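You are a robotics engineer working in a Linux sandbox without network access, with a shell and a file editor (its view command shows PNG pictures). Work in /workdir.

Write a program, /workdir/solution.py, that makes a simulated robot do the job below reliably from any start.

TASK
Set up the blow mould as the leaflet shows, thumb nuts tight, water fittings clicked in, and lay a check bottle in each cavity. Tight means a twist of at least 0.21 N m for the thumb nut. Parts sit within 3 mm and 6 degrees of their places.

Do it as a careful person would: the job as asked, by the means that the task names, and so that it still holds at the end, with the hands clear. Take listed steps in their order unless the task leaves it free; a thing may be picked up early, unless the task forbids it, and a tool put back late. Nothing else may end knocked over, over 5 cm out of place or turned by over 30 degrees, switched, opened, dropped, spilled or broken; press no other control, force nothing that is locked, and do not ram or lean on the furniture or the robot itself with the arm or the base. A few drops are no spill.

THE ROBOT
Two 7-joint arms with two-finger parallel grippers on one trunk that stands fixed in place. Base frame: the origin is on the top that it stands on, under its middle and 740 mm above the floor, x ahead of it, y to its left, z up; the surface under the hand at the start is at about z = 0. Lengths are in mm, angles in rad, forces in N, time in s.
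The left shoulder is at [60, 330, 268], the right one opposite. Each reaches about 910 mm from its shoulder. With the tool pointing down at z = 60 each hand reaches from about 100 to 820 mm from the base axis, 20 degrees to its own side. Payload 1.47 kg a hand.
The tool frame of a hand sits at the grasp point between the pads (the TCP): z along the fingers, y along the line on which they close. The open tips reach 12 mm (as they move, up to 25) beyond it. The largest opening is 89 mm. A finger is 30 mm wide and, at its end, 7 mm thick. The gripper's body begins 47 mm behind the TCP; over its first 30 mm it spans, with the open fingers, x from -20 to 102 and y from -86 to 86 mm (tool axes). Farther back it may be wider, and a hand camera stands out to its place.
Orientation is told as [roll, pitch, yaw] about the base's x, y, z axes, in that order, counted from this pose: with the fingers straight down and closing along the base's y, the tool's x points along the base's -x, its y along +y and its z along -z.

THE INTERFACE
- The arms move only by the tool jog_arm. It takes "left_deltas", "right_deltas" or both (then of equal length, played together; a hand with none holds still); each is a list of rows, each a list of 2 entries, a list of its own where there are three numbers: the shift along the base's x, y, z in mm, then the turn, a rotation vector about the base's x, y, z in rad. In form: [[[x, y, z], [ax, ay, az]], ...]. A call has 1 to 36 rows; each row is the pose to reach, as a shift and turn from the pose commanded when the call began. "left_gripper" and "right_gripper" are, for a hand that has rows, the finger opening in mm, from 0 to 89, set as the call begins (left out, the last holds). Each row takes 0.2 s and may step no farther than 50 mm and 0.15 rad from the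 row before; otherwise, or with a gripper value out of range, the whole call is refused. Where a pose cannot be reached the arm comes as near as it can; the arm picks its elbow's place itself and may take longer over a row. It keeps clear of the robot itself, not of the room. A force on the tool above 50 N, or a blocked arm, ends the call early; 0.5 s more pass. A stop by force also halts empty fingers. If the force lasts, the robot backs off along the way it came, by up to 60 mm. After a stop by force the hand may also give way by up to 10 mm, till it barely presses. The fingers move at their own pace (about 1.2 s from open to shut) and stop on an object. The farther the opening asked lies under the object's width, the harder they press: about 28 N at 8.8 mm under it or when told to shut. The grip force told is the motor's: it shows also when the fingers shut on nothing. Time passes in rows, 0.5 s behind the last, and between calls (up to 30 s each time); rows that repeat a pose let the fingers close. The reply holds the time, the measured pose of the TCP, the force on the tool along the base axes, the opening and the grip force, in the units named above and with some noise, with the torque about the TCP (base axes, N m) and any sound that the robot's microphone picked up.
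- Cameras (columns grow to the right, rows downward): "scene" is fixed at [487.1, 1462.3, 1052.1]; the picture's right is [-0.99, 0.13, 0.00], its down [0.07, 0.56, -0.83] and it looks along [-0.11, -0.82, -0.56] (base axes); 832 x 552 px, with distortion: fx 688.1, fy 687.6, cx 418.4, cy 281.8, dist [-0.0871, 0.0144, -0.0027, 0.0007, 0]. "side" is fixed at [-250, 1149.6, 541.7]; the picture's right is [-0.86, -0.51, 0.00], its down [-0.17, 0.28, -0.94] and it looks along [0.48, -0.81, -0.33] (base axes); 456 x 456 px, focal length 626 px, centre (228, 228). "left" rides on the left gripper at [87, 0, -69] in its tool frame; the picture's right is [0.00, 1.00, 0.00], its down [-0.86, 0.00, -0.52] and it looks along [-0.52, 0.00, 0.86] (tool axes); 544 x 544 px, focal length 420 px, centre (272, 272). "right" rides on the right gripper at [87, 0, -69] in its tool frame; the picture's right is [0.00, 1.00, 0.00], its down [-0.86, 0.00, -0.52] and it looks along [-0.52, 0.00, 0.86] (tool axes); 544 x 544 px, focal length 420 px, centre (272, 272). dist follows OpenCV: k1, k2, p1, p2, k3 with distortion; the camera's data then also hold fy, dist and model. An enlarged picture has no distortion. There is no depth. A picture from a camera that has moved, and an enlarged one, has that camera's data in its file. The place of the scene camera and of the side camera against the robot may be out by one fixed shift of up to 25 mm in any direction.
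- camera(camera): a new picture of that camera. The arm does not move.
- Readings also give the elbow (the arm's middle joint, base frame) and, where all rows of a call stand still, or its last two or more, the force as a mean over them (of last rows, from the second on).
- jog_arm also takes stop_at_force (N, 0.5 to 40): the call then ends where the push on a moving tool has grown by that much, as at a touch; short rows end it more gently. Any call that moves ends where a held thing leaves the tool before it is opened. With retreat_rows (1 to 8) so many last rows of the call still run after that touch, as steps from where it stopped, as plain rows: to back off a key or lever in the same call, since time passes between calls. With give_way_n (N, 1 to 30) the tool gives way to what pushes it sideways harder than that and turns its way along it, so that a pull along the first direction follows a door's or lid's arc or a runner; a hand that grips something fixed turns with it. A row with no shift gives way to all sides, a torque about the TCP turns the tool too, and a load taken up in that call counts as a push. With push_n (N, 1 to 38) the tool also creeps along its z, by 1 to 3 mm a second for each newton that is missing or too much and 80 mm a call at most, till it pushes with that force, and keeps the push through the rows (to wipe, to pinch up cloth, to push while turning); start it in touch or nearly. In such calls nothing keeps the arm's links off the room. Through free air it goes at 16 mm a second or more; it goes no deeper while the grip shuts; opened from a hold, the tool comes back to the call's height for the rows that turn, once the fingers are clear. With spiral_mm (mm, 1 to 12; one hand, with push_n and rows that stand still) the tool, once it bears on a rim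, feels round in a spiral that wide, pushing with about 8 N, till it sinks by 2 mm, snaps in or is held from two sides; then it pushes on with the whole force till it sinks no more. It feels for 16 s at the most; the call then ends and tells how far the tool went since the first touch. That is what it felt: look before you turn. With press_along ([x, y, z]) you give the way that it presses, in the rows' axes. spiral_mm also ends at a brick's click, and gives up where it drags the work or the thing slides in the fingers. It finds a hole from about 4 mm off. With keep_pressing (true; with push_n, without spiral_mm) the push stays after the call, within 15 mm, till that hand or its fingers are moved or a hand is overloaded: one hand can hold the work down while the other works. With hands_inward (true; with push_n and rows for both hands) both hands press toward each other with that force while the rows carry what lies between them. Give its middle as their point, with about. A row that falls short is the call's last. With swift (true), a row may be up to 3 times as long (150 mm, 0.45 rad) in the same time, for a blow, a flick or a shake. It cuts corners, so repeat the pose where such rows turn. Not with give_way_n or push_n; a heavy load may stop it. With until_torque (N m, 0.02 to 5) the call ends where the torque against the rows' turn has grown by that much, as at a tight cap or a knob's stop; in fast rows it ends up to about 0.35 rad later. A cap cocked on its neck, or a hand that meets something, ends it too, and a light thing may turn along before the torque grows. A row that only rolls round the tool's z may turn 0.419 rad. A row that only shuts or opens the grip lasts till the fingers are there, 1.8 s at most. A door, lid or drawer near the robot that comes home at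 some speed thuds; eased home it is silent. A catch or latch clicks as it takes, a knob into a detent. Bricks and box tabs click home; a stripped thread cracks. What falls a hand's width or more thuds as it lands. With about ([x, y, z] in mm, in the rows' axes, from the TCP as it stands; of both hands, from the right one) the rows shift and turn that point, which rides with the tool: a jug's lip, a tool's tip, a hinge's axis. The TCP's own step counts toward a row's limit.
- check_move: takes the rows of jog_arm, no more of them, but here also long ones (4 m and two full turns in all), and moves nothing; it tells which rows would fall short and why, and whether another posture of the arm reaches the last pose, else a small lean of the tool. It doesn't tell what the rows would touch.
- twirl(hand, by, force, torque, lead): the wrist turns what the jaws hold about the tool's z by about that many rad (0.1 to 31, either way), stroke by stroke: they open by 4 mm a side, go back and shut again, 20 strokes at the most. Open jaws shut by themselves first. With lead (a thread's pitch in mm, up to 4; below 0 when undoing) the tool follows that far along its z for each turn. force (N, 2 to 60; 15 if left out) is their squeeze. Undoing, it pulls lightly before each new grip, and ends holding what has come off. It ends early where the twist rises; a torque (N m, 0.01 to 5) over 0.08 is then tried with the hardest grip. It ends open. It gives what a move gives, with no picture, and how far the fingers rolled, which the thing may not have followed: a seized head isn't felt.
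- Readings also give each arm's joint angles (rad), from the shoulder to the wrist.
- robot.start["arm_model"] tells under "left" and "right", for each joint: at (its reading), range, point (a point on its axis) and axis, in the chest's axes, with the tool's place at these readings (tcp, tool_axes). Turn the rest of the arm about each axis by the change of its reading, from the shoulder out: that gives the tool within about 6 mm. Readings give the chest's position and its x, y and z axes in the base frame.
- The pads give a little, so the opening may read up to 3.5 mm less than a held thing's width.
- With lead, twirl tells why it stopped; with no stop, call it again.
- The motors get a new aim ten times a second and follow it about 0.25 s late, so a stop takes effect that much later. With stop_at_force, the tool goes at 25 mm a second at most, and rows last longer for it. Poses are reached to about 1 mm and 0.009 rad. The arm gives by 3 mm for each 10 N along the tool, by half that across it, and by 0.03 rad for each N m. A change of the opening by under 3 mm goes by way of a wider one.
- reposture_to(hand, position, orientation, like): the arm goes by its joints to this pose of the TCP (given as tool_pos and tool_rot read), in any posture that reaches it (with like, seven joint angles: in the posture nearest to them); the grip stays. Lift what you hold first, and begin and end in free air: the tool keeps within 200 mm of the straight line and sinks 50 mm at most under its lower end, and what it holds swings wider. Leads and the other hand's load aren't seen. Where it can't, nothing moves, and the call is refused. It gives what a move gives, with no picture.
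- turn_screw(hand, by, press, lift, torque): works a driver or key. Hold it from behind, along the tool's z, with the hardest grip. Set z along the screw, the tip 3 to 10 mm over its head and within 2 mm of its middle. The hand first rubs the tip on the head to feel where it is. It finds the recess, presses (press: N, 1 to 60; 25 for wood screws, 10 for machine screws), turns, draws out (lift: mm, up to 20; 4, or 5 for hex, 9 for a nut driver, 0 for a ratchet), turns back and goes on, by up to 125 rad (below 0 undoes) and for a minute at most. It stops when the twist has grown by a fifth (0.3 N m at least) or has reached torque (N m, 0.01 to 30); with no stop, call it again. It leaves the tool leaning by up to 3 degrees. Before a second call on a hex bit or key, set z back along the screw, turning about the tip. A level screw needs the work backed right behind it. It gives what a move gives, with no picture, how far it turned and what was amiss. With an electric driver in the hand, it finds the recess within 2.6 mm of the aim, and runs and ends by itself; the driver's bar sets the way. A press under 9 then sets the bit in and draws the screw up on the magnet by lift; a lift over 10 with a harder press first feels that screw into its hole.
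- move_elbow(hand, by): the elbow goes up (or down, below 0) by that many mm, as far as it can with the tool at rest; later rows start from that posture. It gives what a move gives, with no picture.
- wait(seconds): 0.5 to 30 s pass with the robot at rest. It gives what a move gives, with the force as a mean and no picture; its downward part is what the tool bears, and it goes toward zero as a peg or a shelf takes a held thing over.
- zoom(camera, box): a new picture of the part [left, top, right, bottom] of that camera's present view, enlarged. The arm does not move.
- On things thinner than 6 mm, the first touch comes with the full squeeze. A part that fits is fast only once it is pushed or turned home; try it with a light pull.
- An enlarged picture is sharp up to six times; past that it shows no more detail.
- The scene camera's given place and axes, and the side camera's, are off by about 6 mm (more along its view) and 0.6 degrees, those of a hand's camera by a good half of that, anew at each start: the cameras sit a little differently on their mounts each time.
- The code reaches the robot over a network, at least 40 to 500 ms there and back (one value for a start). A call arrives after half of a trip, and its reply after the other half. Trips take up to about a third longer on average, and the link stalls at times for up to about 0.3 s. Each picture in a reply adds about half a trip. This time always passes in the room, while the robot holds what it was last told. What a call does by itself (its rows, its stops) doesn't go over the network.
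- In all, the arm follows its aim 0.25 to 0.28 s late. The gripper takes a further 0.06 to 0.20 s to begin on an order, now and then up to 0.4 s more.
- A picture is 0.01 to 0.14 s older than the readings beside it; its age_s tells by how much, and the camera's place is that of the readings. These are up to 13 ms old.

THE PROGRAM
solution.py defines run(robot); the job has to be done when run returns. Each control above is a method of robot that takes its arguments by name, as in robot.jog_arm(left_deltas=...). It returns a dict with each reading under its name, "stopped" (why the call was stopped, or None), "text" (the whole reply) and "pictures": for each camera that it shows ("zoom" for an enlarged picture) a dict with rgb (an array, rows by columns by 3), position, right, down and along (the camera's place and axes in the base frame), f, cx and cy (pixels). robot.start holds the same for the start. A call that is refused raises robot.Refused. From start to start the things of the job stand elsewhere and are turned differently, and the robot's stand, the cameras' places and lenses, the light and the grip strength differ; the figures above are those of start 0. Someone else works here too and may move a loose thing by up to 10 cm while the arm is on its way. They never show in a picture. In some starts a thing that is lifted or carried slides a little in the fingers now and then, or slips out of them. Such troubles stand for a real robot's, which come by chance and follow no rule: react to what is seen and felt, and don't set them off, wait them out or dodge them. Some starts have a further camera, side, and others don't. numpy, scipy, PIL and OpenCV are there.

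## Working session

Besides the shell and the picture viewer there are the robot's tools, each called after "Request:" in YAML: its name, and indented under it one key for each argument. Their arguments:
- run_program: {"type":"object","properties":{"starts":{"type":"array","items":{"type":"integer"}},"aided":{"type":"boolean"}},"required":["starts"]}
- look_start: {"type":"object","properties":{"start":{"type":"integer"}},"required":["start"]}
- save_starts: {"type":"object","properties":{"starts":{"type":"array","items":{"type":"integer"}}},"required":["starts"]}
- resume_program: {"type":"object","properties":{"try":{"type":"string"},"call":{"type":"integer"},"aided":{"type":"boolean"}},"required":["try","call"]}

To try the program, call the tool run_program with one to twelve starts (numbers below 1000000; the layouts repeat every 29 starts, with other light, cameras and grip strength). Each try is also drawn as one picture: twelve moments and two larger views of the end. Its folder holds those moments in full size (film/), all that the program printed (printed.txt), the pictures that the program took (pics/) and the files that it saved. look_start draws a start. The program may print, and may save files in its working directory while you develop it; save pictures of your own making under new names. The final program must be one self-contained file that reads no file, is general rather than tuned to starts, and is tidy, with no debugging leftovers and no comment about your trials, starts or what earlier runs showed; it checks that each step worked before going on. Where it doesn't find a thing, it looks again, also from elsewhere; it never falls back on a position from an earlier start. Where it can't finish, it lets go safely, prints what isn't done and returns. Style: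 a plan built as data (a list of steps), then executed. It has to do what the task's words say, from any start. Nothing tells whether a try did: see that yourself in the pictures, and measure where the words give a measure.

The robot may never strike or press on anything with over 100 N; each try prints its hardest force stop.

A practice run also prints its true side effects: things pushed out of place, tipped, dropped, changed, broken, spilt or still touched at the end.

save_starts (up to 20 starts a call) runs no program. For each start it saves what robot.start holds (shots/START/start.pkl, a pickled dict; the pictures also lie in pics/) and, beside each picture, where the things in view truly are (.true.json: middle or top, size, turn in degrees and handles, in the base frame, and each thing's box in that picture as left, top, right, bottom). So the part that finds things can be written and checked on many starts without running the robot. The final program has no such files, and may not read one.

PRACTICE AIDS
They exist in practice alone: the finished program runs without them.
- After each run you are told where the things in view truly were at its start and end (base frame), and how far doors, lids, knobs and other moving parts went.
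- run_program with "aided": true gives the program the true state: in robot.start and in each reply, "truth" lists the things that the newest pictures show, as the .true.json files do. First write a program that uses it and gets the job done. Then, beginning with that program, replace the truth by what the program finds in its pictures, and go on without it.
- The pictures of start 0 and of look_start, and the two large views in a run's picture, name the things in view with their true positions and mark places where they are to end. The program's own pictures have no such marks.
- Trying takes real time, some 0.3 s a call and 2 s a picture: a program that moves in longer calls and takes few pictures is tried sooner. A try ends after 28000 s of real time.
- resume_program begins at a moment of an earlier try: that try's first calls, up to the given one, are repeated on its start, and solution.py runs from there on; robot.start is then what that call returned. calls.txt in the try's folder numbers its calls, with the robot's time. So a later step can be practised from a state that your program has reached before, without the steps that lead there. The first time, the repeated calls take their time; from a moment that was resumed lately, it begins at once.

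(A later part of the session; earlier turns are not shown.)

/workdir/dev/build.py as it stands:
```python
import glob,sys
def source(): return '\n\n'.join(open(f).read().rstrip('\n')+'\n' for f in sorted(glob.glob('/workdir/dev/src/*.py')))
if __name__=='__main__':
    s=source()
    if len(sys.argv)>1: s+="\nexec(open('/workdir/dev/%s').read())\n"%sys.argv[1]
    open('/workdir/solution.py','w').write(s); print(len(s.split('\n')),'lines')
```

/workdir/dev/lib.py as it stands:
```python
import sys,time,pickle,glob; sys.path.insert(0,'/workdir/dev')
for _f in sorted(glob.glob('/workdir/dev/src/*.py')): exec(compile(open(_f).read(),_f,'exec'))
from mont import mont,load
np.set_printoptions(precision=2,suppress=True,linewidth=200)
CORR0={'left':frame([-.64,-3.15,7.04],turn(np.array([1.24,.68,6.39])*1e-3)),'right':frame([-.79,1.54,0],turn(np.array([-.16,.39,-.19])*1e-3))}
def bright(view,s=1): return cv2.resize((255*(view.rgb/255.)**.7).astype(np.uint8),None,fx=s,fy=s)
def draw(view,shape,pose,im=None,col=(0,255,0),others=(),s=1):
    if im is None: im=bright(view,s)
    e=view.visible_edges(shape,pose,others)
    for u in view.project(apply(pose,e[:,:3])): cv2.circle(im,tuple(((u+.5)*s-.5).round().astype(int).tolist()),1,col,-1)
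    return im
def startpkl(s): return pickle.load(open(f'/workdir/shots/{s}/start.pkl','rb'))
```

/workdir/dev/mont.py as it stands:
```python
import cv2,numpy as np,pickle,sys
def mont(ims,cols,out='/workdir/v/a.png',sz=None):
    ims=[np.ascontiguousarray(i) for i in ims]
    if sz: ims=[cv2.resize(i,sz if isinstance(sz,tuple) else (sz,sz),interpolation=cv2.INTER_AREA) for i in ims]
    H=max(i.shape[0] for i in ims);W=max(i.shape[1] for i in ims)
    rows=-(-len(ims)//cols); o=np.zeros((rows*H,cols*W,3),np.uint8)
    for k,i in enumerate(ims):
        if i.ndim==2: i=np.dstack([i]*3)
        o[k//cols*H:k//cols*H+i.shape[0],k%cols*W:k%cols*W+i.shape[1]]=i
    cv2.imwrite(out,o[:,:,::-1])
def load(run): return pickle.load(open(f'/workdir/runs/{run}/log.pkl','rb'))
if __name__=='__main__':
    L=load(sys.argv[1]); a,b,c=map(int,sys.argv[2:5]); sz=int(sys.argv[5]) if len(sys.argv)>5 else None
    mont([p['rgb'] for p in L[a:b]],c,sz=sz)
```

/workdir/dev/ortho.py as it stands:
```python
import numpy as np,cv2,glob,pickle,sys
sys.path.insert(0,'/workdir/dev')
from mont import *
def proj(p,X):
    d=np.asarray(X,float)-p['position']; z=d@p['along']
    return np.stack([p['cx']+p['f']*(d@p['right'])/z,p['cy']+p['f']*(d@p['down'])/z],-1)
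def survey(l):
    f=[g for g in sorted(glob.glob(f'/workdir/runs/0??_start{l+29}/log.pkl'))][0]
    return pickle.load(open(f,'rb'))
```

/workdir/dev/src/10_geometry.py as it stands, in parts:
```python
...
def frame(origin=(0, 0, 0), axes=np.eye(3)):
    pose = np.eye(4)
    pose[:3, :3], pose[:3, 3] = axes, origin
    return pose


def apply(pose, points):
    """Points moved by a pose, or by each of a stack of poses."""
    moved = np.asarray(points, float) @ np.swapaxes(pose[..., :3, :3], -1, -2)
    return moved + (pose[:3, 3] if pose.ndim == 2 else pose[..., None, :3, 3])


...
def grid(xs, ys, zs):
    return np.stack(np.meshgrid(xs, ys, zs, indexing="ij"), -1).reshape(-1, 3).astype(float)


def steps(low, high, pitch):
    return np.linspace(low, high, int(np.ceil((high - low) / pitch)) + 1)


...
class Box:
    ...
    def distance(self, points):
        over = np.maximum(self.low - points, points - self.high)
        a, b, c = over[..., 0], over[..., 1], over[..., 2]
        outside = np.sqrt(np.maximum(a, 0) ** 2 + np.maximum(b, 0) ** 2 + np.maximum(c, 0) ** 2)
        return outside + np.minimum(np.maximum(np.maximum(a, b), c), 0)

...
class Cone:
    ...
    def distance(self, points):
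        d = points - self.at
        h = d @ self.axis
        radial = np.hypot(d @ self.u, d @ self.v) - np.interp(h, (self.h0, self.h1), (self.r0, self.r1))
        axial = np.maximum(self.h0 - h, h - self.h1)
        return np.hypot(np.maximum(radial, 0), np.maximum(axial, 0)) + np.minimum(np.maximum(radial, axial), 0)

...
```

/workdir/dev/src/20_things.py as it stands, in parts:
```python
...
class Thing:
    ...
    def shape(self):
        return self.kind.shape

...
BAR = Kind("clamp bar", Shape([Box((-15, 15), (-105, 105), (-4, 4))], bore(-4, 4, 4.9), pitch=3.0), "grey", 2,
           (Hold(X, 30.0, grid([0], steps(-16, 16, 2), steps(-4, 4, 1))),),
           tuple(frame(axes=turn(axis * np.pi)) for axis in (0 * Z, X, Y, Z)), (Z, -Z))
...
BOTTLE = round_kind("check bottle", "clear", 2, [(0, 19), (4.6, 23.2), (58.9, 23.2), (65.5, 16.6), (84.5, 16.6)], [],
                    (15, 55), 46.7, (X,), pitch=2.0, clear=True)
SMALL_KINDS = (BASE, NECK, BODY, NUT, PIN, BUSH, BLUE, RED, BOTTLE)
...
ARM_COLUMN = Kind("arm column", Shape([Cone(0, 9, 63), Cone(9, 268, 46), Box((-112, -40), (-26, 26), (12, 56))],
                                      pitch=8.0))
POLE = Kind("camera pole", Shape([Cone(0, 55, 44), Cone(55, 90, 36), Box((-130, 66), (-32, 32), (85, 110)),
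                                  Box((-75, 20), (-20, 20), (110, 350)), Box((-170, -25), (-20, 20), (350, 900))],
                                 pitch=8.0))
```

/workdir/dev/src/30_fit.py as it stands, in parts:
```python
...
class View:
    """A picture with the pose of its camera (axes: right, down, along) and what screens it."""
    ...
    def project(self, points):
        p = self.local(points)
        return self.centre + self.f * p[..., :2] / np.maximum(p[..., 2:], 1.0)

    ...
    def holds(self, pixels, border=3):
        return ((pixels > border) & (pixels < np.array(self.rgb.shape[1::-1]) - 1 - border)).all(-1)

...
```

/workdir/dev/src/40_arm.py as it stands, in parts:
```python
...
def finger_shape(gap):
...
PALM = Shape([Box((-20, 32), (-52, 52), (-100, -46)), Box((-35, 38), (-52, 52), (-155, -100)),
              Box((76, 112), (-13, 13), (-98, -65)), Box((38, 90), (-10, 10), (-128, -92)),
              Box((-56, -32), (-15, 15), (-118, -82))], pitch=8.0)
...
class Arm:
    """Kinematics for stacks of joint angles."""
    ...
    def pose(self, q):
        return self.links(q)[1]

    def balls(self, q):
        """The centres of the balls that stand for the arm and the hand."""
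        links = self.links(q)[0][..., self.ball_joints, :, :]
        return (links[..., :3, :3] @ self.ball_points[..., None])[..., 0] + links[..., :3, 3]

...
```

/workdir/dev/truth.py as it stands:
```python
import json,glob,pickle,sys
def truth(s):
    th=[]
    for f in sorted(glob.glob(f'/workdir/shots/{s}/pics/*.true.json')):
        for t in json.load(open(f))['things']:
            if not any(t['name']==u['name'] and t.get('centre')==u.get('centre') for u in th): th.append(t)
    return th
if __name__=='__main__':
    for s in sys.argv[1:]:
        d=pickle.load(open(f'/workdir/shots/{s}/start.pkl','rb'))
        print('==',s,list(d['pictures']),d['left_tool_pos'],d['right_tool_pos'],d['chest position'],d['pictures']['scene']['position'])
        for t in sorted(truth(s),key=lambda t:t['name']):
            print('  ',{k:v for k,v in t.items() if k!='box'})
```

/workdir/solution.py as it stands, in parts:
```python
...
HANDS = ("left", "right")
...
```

Request:
run_program:
  starts: [0,2]
  aided: true

```text
start 0: the program ran to its end; ended at 405 s after 181 calls; force stops 4, the hardest at 64 N; side effects: none; picture: runs/017_start0/film.png
truly, at the start (base frame, mm): base insert middle [375.0, 320.0, 19.0], turned -179.0 degrees; base insert middle [265.0, 438.0, 19.0], turned 93.0 degrees; body insert middle [122.0, 65.0, 19.0], turned -82.0 degrees; body insert middle [127.0, 200.0, 19.0], turned -66.0 degrees; neck insert middle [235.0, 290.0, 19.0], turned 119.0 degrees; neck insert middle [474.0, 439.0, 19.0], turned 177.0 degrees; clamp bar middle [449.0, 101.0, 16.0], turned -87.0 degrees; guide pin middle [132.0, -72.0, 28.0], turned 15.0 degrees; guide bush middle [395.0, -116.0, 18.0], turned 48.0 degrees; check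 bottle middle [383.0, -221.0, 42.0], turned -90.0 degrees; clamp bar middle [513.0, 104.0, 16.0], turned -87.0 degrees; guide pin middle [424.0, -398.0, 28.0], turned 158.0 degrees; guide bush middle [467.0, -364.0, 18.0], turned -88.0 degrees; check bottle middle [383.0, -301.0, 42.0], turned -90.0 degrees; blue water fitting middle [467.0, -73.0, 18.0], turned 152.0 degrees; thumb nut middle [133.0, -208.0, 7.0], turned -129.0 degrees
truly, at the end (base frame, mm): base insert middle [375.0, 320.0, 19.0], turned -179.0 degrees; base insert middle [265.0, 438.0, 19.0], turned 93.0 degrees; body insert middle [122.0, 65.0, 19.0], turned -82.0 degrees; body insert middle [127.0, 200.0, 19.0], turned -66.0 degrees; neck insert middle [235.0, 290.0, 19.0], turned 119.0 degrees; neck insert middle [474.0, 439.0, 19.0], turned 177.0 degrees; clamp bar middle [449.0, 101.0, 16.0], turned -87.0 degrees; guide pin middle [132.0, -72.0, 28.0], turned 15.0 degrees; check bottle middle [268.0, -139.0, 37.0], turned -66.0 degrees; clamp bar middle [513.0, 104.0, 16.0], turned -87.0 degrees; guide pin middle [424.0, -398.0, 28.0], turned 158.0 degrees; guide bush middle [467.0, -364.0, 18.0], turned -88.0 degrees; check bottle middle [358.0, -295.0, 45.0], turned 170.0 degrees; blue water fitting middle [467.0, -73.0, 18.0], turned 152.0 degrees; thumb nut middle [133.0, -208.0, 7.0], turned -129.0 degrees; red water fitting middle [113.0, -150.0, 18.0], turned 95.0 degrees

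start 2: the program crashed; ended at 114 s after 57 calls; force stops 1, the hardest at 55 N; side effects: none; picture: runs/017_start2/film.png
truly, at the start (base frame, mm): base insert middle [322.0, 279.0, 19.0], turned 147.0 degrees; base insert middle [252.0, 139.0, 19.0], turned -29.0 degrees; body insert middle [406.0, 86.0, 19.0], turned -86.0 degrees; body insert middle [503.0, 69.0, 19.0], turned 45.0 degrees; neck insert middle [110.0, 147.0, 19.0], turned 44.0 degrees; neck insert middle [558.0, 252.0, 19.0], turned -63.0 degrees; clamp bar middle [456.0, -116.0, 16.0], turned -90.0 degrees; guide pin middle [498.0, -488.0, 28.0], turned -114.0 degrees; guide bush middle [345.0, -596.0, 18.0], turned -119.0 degrees; check bottle middle [383.0, -421.0, 42.0], turned -90.0 degrees; clamp bar middle [520.0, -116.0, 16.0], turned -90.0 degrees; guide pin middle [524.0, -364.0, 28.0], turned -123.0 degrees; guide bush middle [465.0, -357.0, 18.0], turned 110.0 degrees; check bottle middle [383.0, -501.0, 42.0], turned -90.0 degrees; thumb nut middle [198.0, -587.0, 7.0], turned -15.0 degrees; blue water fitting middle [399.0, -649.0, 18.0], turned 13.0 degrees
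truly, at the end (base frame, mm): base insert middle [322.0, 279.0, 19.0], turned 147.0 degrees; base insert middle [252.0, 139.0, 19.0], turned -29.0 degrees; body insert middle [406.0, 86.0, 19.0], turned -86.0 degrees; body insert middle [503.0, 69.0, 19.0], turned 45.0 degrees; neck insert middle [110.0, 148.0, 19.0], turned 54.0 degrees; neck insert middle [558.0, 252.0, 19.0], turned -63.0 degrees; clamp bar middle [456.0, -116.0, 16.0], turned -90.0 degrees; guide pin middle [498.0, -488.0, 28.0], turned -114.0 degrees; guide bush middle [345.0, -596.0, 18.0], turned -119.0 degrees; check bottle middle [382.0, -420.0, 42.0], turned -90.0 degrees; clamp bar middle [520.0, -116.0, 16.0], turned -90.0 degrees; guide pin middle [524.0, -364.0, 28.0], turned -123.0 degrees; guide bush middle [465.0, -357.0, 18.0], turned 110.0 degrees; check bottle middle [382.0, -501.0, 42.0], turned -90.0 degrees; thumb nut middle [198.0, -587.0, 7.0], turned -15.0 degrees; blue water fitting middle [399.0, -649.0, 18.0], turned 13.0 degrees
Traceback (most recent call last):
  File "<string>", line 23, in run
Refused: row 1 steps farther than a row can; nothing moved
```

```bash
cd /workdir; cat > dev/t_self.py <<'E'
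exec(open('/workdir/dev/lib.py').read())
m,c,out=pickle.load(open('runs/017_start0/log.pkl','rb'))
st={'arm_model':m,'chest position':c}; a=Arm(st,'right')
fixed=[Thing(ARM_COLUMN,frame(a.base)),Thing(ARM_COLUMN,frame((60,330,0))),Thing(POLE,frame())]
for o in out:
    q=np.array(o['q1']); B=a.balls(q); i,j=a.ball_pairs; d=norm(B[i]-B[j],axis=1)-a.ball_radii[i]-a.ball_radii[j]; k=d.argmin()
    T=a.pose(q); P=np.vstack([apply(T,PALM.skin),apply(T,finger_shape(30).skin)]); dist=a.ball_joints>=4
    fx=[min(t.shape.distance(apply(inv(t.pose),P)).min(),(t.shape.distance(apply(inv(t.pose),B[dist]))-a.ball_radii[dist]).min()) for t in fixed]
    print('tg%4d tilt%.1f'%(o['tg'][1],o['tilt']),'dq%.2f'%abs(o['q']-o['q0']).max(),'r%4d dz%3d'%(norm((o['p']-o['tg'])[:2]),o['p'][2]-o['T'][2,3]),'own%4d (%d,%d)'%(d[k],a.ball_joints[i[k]],a.ball_joints[j[k]]),'fix%4d'%min(fx),np.round(q,1),o['c'][28:36],(o['stopped'] or '')[:60])
E
python dev/t_self.py; cat runs/017_start0/printed.txt | head
```

```text
tg-329 tilt0.4 dq0.08 r 129 dz  0 own  62 (1,4) fix  40 [-0.8 -0.8 -0.   3.   0.1  1.3  1.3]  row 9,  
tg-329 tilt0.0 dq0.08 r 126 dz  1 own  27 (1,6) fix  20 [-0.5 -2.  -0.9  3.2 -0.9  2.   0.1]  row 9,  
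tg 330 tilt0.0 dq0.09 r 124 dz  0 own  62 (4,6) fix  15 [ 1.8  0.5 -0.5  1.7  0.3  0.9 -2.2]  row 9,  
tg-329 tilt0.0 dq0.01 r 140 dz  0 own  36 (1,6) fix  34 [ 0.6 -1.9 -0.9  3.2 -0.9  1.9  2.2]  row 8,  
tg-329 tilt0.0 dq0.02 r 131 dz  0 own  38 (1,6) fix  25 [-0.1 -2.  -0.9  3.2 -0.9  2.   1.1]  row 9,  
tg-329 tilt0.8 dq0.00 r 101 dz  0 own  66 (1,6) fix  18 [ 0.8  0.8 -1.9  2.8  0.4  1.6  1.9]  row 10, 
tg 330 tilt0.0 dq0.01 r 123 dz  0 own  67 (4,6) fix  17 [ 1.3  0.7  0.1  1.3 -0.   1.1  1.8]  row 9,  
tg   0 tilt0.0 dq0.01 r  61 dz  0 own  37 (1,4) fix -17 [ 0.3 -1.2  1.3  2.7  1.1  1.4  3.1]  row 12  
tg-329 tilt0.8 dq0.06 r 100 dz  0 own  31 (1,6) fix  26 [-0.8 -0.5  0.5  2.8  0.3  1.6  2.3]  row 10, 
tg 330 tilt0.4 dq2.07 r 528 dz-40 own  67 (4,6) fix 276 [-0.4  0.5  1.   2.1 -0.3  1.2  0.1]  stopped in row 4 (right hand): the force on the tool passed 
tg-329 tilt0.0 dq0.05 r 136 dz  1 own  27 (1,6) fix  12 [-0.7 -1.7 -0.6  3.2 -0.6  1.6  3.1]  row 8,  
tg-329 tilt0.0 dq0.05 r 133 dz  0 own  24 (1,6) fix  27 [ 0.1 -1.7 -0.6  3.2 -0.6  1.7  2.1]  row 8,  
tg-329 tilt0.4 dq0.01 r 120 dz -1 own  51 (1,6) fix  28 [-0.4 -1.1 -0.5  3.  -0.2  1.4  1.5]  row 9,  
tg   0 tilt0.4 dq0.07 r  57 dz  0 own  69 (4,6) fix -12 [ 1.  -0.3  0.4  2.8  0.7  0.8 -1.1]  row 12  
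tg-329 tilt0.4 dq0.08 r 109 dz  0 own  48 (1,6) fix  20 [ 0.5 -1.  -0.4  3.  -0.4  1.5  1.7]  row 10, 
tg 330 tilt0.0 dq0.03 r 125 dz  0 own  72 (4,6) fix  18 [ 0.9  0.6  0.6  1.7 -0.4  1.   2.3]  row 9,  
tg 330 tilt0.4 dq0.02 r 114 dz  0 own  69 (4,6) fix  26 [ 2.1  0.5 -0.8  2.   1.   0.6  3.1]  row 9,  
tg-329 tilt0.8 dq0.09 r 104 dz  0 own  45 (1,6) fix  29 [-1.6 -0.4  0.5  2.9  0.3  1.5  2.2]  row 10, 
tg-329 tilt0.8 dq0.05 r 104 dz  0 own  62 (4,6) fix  24 [ 0.6 -0.5 -0.7  2.8 -0.   1.5  1. ]  row 10, 
tg-329 tilt0.4 dq0.01 r 121 dz  0 own  31 (1,6) fix  19 [-0.1 -1.   0.4  3.   0.5  1.5  1.9]  row 10, 
tg-329 tilt0.0 dq0.03 r 121 dz  1 own  21 (1,6) fix  15 [-0.5 -2.  -0.8  3.2 -0.8  2.   1.6]  row 9,  
tg-329 tilt0.8 dq0.00 r 102 dz  0 own  65 (1,6) fix  21 [ 1.  -0.4  0.1  2.8 -0.2  1.5 -1.4]  row 10, 
tg-329 tilt0.4 dq0.01 r  98 dz  0 own  42 (1,6) fix  24 [-0.1 -1.  -0.1  3.1  0.1  1.5 -0.8]  row 10, 
tg-329 tilt0.4 dq0.07 r 140 dz  0 own  11 (1,6) fix  20 [-1.3 -0.9 -0.1  3.   0.2  1.3 -2.9]  row 8,  
tg-329 tilt0.8 dq0.06 r 106 dz  0 own  52 (1,6) fix  26 [-0.8 -0.4  0.6  2.8  0.3  1.5  1.9]  row 10, 
tg-329 tilt0.8 dq0.03 r 103 dz  0 own  22 (1,6) fix  24 [-1.2  0.7  2.1  2.8 -0.5  1.7 -0.5]  row 10, 
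tg-329 tilt0.4 dq0.03 r 104 dz  0 own  18 (1,6) fix  18 [-1.8 -1.1  0.7  3.   0.5  1.6  1.4]  row 10, 
tg   0 tilt1.1 dq0.11 r  51 dz  0 own  11 (1,4) fix -12 [ 0.9 -0.3  0.1  3.1  1.6  1.1 -2.1]  
tg-329 tilt0.4 dq0.09 r 100 dz  0 own  -2 (1,6) fix  21 [-1.2 -1.3  0.6  3.1  0.6  1.7 -1.2]  row 10, 
tg-329 tilt1.1 dq0.07 r 104 dz  0 own  68 (4,6) fix  26 [ 1.1  0.  -0.6  2.6 -0.   1.6 -1.2]  row 10, 
tg-329 tilt1.1 dq0.01 r 107 dz  0 own  65 (4,6) fix  26 [-0.7 -0.   0.   2.6 -0.1  1.6 -1.5]  row 10, 
tg   0 tilt0.0 dq0.02 r  55 dz  0 own  63 (4,6) fix -24 [ 1.2 -0.5  0.5  2.8  0.3  0.8 -2.2]  row 12  
tg   0 tilt0.0 dq0.01 r 105 dz  0 own  67 (4,6) fix -32 [ 1.1 -0.5  0.4  2.8  0.2  0.8 -1.4]  row 10, 
tg-329 tilt0.0 dq0.04 r 128 dz  0 own  23 (1,6) fix  18 [-0.1 -1.9 -0.8  3.2 -0.8  1.9  2.8]  row 9,  
tg-329 tilt0.4 dq0.02 r 100 dz  0 own  27 (1,6) fix  15 [-1.1 -1.1 -0.5  3.1 -0.2  1.5  2.6]  row 10, 
tg-329 tilt0.8 dq0.01 r 106 dz  0 own  67 (4,6) fix  23 [ 1.1  0.8 -1.9  2.8  0.4  1.6  1.8]  row 10, 
tg-329 tilt1.1 dq2.80 r 103 dz-38 own  69 (4,6) fix  30 [-0.8  0.3 -0.4  2.5  0.1  1.6 -0.1]  row 7,  
tg   0 tilt0.0 dq0.01 r  71 dz  0 own  52 (1,4) fix -11 [ 0.3 -0.8  1.2  2.7  0.9  1.   2.4]  row 12  
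tg-329 tilt0.4 dq0.01 r 132 dz  0 own  22 (1,6) fix   8 [-1.5 -0.7 -0.   3.   0.   1.3  2.9]  row 9,  
tg-329 tilt0.0 dq0.02 r 162 dz  0 own  27 (1,6) fix  15 [-1.4 -1.3 -0.   3.1 -0.   1.3  2.7]  row 7,  
tg-329 tilt0.0 dq0.05 r 140 dz  0 own  34 (1,6) fix  34 [ 0.5 -1.8 -0.9  3.2 -0.9  1.8  2.3]  row 8,  
tg   0 tilt0.8 dq0.03 r 158 dz  0 own   7 (1,4) fix  21 [ 0.7 -0.6  0.3  3.1  1.5  0.8 -1.6]  row 7,  
tg   0 tilt0.4 dq0.02 r  65 dz  0 own  73 (4,6) fix -12 [ 1.  -0.3  0.4  2.7  0.6  1.  -0.5]  row 12  
tg-329 tilt1.1 dq0.03 r 100 dz  0 own  68 (4,6) fix  18 [-0.9 -0.1  0.1  2.7 -0.2  1.6  2. ]  row 10, 
tg-329 tilt0.0 dq0.04 r 125 dz  0 own  26 (1,6) fix  17 [ 0.6 -2.  -0.8  3.2 -0.8  2.   0.7]  row 9,  
```

```bash
cd /workdir
python - <<'E'
import pickle
m,c,out=pickle.load(open('runs/017_start0/log.pkl','rb'))
print([l for l in out[0]['text'].split('\n') if not l.startswith(('left','right_','chest'))]); print(out[9]['stopped'])
E
cat > dev/t_col.py <<'E'
exec(open('/workdir/dev/lib.py').read())
from ortho import survey
def chroma(rgb):
    l=np.log(cv2.GaussianBlur(rgb.astype(np.float32),(0,0),.8)+6); return np.dstack([l[...,0]-l[...,1],l[...,2]-l[...,1],l[...,1]])
cols={'base':(255,128,0),'neck':(90,90,90),'body':(200,200,200),'nut':(255,255,0),'bush':(160,160,0),'pin':(0,255,255),'blue':(0,0,255),'red':(255,0,0),'bar':(255,0,255),'bottle':(0,255,0)}
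ims={k:np.zeros((400,400)) for k in list(cols)+['all']}; tabs=[]
for l in range(29):
    S=survey(l)
    for h in HANDS:
        ps=[p for p in S if p['hand']==h]; C=[chroma(p['rgb']) for p in ps]
        tab=np.median(np.vstack([c[60:340].reshape(-1,3) for c in C]),0); tabs.append(tab)
        for p,c in zip(ps,C):
            def add(k,px):
                u=((px[:,0]-tab[0]+1.0)*160).astype(int).clip(0,399); v=((px[:,1]-tab[1]+1.5)*140).astype(int).clip(0,399); np.add.at(ims[k],(v,u),1)
            add('all',c[::3,::3].reshape(-1,3))
            for t in p['truth'] or []:
                k=[k for k in cols if k in t['name']]
                if k and 'box' in t:
                    x0,y0,x1,y1=t['box']
                    if y1>340: continue
                    cx,cy,w,hh=(x0+x1)/2,(y0+y1)/2,(x1-x0)*.27,(y1-y0)*.27
                    add(k[0],c[int(cy-hh):int(cy+hh)+1,int(cx-w):int(cx+w)+1].reshape(-1,3))
print(np.percentile(tabs,[0,10,50,90,100],axis=0))
out=[]
for k,h in ims.items():
    g=np.log1p(cv2.GaussianBlur(h,(0,0),1.5)); g=(255*g/g.max()).astype(np.uint8); im=np.dstack([g]*3)
    for u in np.arange(-1,1.5,.25): im[:,int((u+1)*160),2]=255 if u==0 else 110
    for v in np.arange(-1.5,1.3,.25): im[int((v+1.5)*140),:,2]=255 if v==0 else 110
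    cv2.putText(im,k,(5,20),0,.7,(255,255,0),2); out.append(im)
mont(out,4,sz=340)
E
python dev/t_col.py
```

```text
['t: 9.7', "right hand out of reach, approached as far as the arm can: row 9 (row 9: the arm would meet the robot's body; short by 19.0 mm and 0.0 rad)", "right joints allow a turn about the tool's z of: [1.396, -4.189]"]
stopped in row 4 (right hand): the force on the tool passed its limit at 60 N (the readings are from after the stop); the commanded pose is now the measured one
[[-0.02 -0.33  4.6 ]
 [ 0.02 -0.25  4.7 ]
 [ 0.09 -0.16  4.84]
 [ 0.15 -0.07  5.02]
 [ 0.18 -0.05  5.05]]/workdir/dev/t_col.py:26: RuntimeWarning: invalid value encountered in divide
  g=np.log1p(cv2.GaussianBlur(h,(0,0),1.5)); g=(255*g/g.max()).astype(np.uint8); im=np.dstack([g]*3)
/workdir/dev/t_col.py:26: RuntimeWarning: invalid value encountered in cast
  g=np.log1p(cv2.GaussianBlur(h,(0,0),1.5)); g=(255*g/g.max()).astype(np.uint8); im=np.dstack([g]*3)
```

View /workdir/v/a.png

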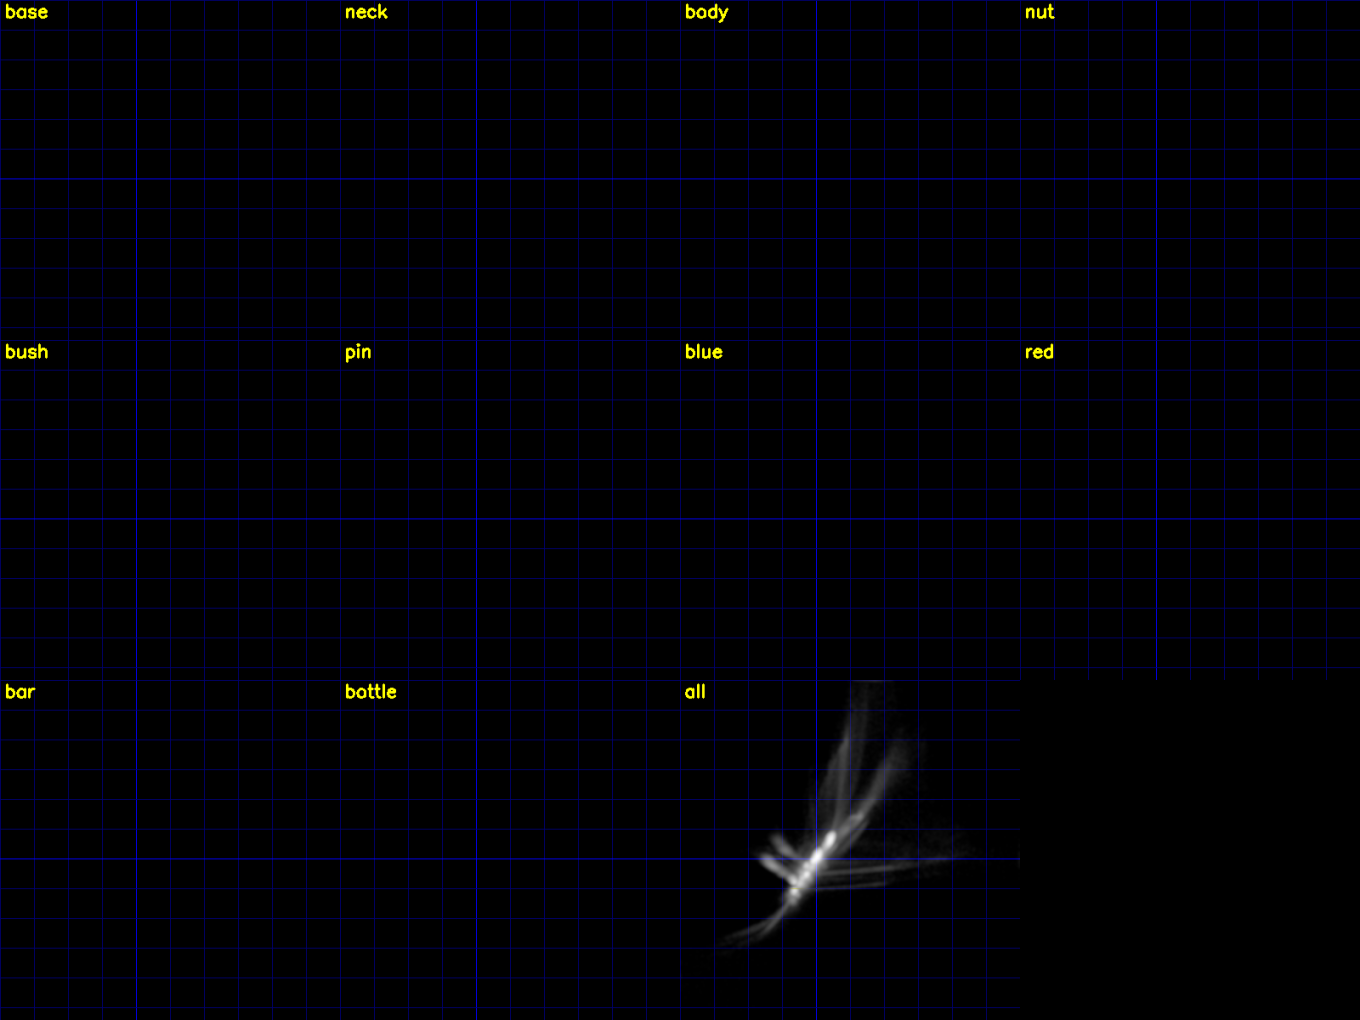

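```bash
cd /workdir; cat > dev/gt.py <<'E'
# rough true poses per layout (from saved truth), for offline checks
from truth import truth as _truth
KN={k.name:k for k in (*SMALL_KINDS,BAR)}
def gt(l): return [(KN[t['name']],np.array(t['centre']),t) for t in _truth(l) if t['name'] in KN]
E
cat > dev/t_col.py <<'E'
exec(open('/workdir/dev/lib.py').read()); exec(open('/workdir/dev/gt.py').read())
from ortho import survey
def chroma(rgb):
    l=np.log(cv2.GaussianBlur(rgb.astype(np.float32),(0,0),.8)+6); return np.dstack([l[...,0]-l[...,1],l[...,2]-l[...,1],l[...,1]])
cols=['base','neck','body','nut','bush','pin','blue','red','bar','table','mould','tray']
ims={k:np.zeros((400,400)) for k in cols}; tabs=[]
for l in range(29):
    S=survey(l); G=gt(l); by=[c for k,c,t in G if k is BOTTLE]; ym=np.mean([c[1] for c in by])+311
    free=grid(steps(140,540,12),steps(ym-620,ym+620,12),[0]); free=free[((free[:,1]>ym+230)|(free[:,1]<ym-470))&(np.min([norm(free-c,axis=1) for k,c,t in G],0)>60)]
    for h in HANDS:
        ps=[p for p in S if p['hand']==h]; C=[chroma(p['rgb']) for p in ps]
        def samp(p,c,P):
            v=View(p); u=v.project(P); u=u[v.holds(u)&(u[:,1]<340)].astype(int); return c[u[:,1],u[:,0]]
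        per=[samp(p,c,free) for p,c in zip(ps,C)]
        if sum(map(len,per))<20: continue
        tab=np.median(np.vstack(per),0); tabs.append(tab)
        if l<3: print([np.median(x,0).round(2).tolist() for x in per if len(x)>10])
        for p,c,f in zip(ps,C,per):
            def add(k,px):
                u=((px[:,0]-tab[0]+1.0)*160).astype(int).clip(0,399); v=((px[:,1]-tab[1]+1.5)*140).astype(int).clip(0,399); np.add.at(ims[k],(v,u),1)
            add('table',f); add('mould',samp(p,c,grid(steps(220,390,9),steps(ym-90,ym+90,9),[40]))); add('tray',samp(p,c,grid(steps(220,400,9),steps(ym-380,ym-250,9),[18])))
            for k,cen,t in G:
                n=[x for x in cols if k.name.startswith(x) or k.name.endswith(x)]
                r=16 if 'insert' in k.name else 6
                if n: add(n[0],samp(p,c,cen+grid(steps(-r,r,1.5),steps(-r,r,1.5),[4])))
print(np.percentile(tabs,[0,10,50,90,100],axis=0))
out=[]
for k,h in ims.items():
    g=cv2.GaussianBlur(h,(0,0),1.2); g=(255*(g/g.max())**.3).astype(np.uint8); im=np.dstack([g]*3)
    for u in np.arange(-1,1.5,.25): im[:,int((u+1)*160),2]=255 if u==0 else 150
    for v in np.arange(-1.5,1.3,.25): im[int((v+1.5)*140),:,2]=255 if v==0 else 150
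    cv2.putText(im,k,(5,20),0,.7,(255,255,0),2); out.append(im)
mont(out,4,sz=340)
E
python dev/t_col.py
```

```text
[[0.10999999940395355, -0.20999999344348907, 4.880000114440918], [0.10999999940395355, -0.20999999344348907, 4.96999979019165], [0.10999999940395355, -0.2199999988079071, 4.940000057220459], [0.10999999940395355, -0.20999999344348907, 4.820000171661377]]
[[0.15000000596046448, -0.20000000298023224, 4.619999885559082], [0.15000000596046448, -0.20000000298023224, 4.699999809265137]]
[[0.10999999940395355, -0.20000000298023224, 4.75], [0.10999999940395355, -0.20999999344348907, 4.800000190734863], [0.10999999940395355, -0.20999999344348907, 4.789999961853027], [0.10999999940395355, -0.20000000298023224, 4.78000020980835]]
[[0.15000000596046448, -0.20000000298023224, 4.690000057220459], [0.15000000596046448, -0.20000000298023224, 4.570000171661377]]
[[0.12999999523162842, -0.20999999344348907, 4.800000190734863], [0.12999999523162842, -0.2199999988079071, 4.78000020980835], [0.12999999523162842, -0.2199999988079071, 4.760000228881836], [0.12999999523162842, -0.20999999344348907, 4.710000038146973]]
[[0.11999999731779099, -0.20999999344348907, 4.679999828338623], [0.11999999731779099, -0.20999999344348907, 4.670000076293945]]
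[[ 0.07 -0.33  4.56]
 [ 0.11 -0.27  4.68]
 [ 0.13 -0.23  4.86]
 [ 0.18 -0.19  5.01]
 [ 0.19 -0.17  5.09]]/workdir/dev/t_col.py:29: RuntimeWarning: invalid value encountered in divide
  g=cv2.GaussianBlur(h,(0,0),1.2); g=(255*(g/g.max())**.3).astype(np.uint8); im=np.dstack([g]*3)
/workdir/dev/t_col.py:29: RuntimeWarning: invalid value encountered in cast
  g=cv2.GaussianBlur(h,(0,0),1.2); g=(255*(g/g.max())**.3).astype(np.uint8); im=np.dstack([g]*3)
```

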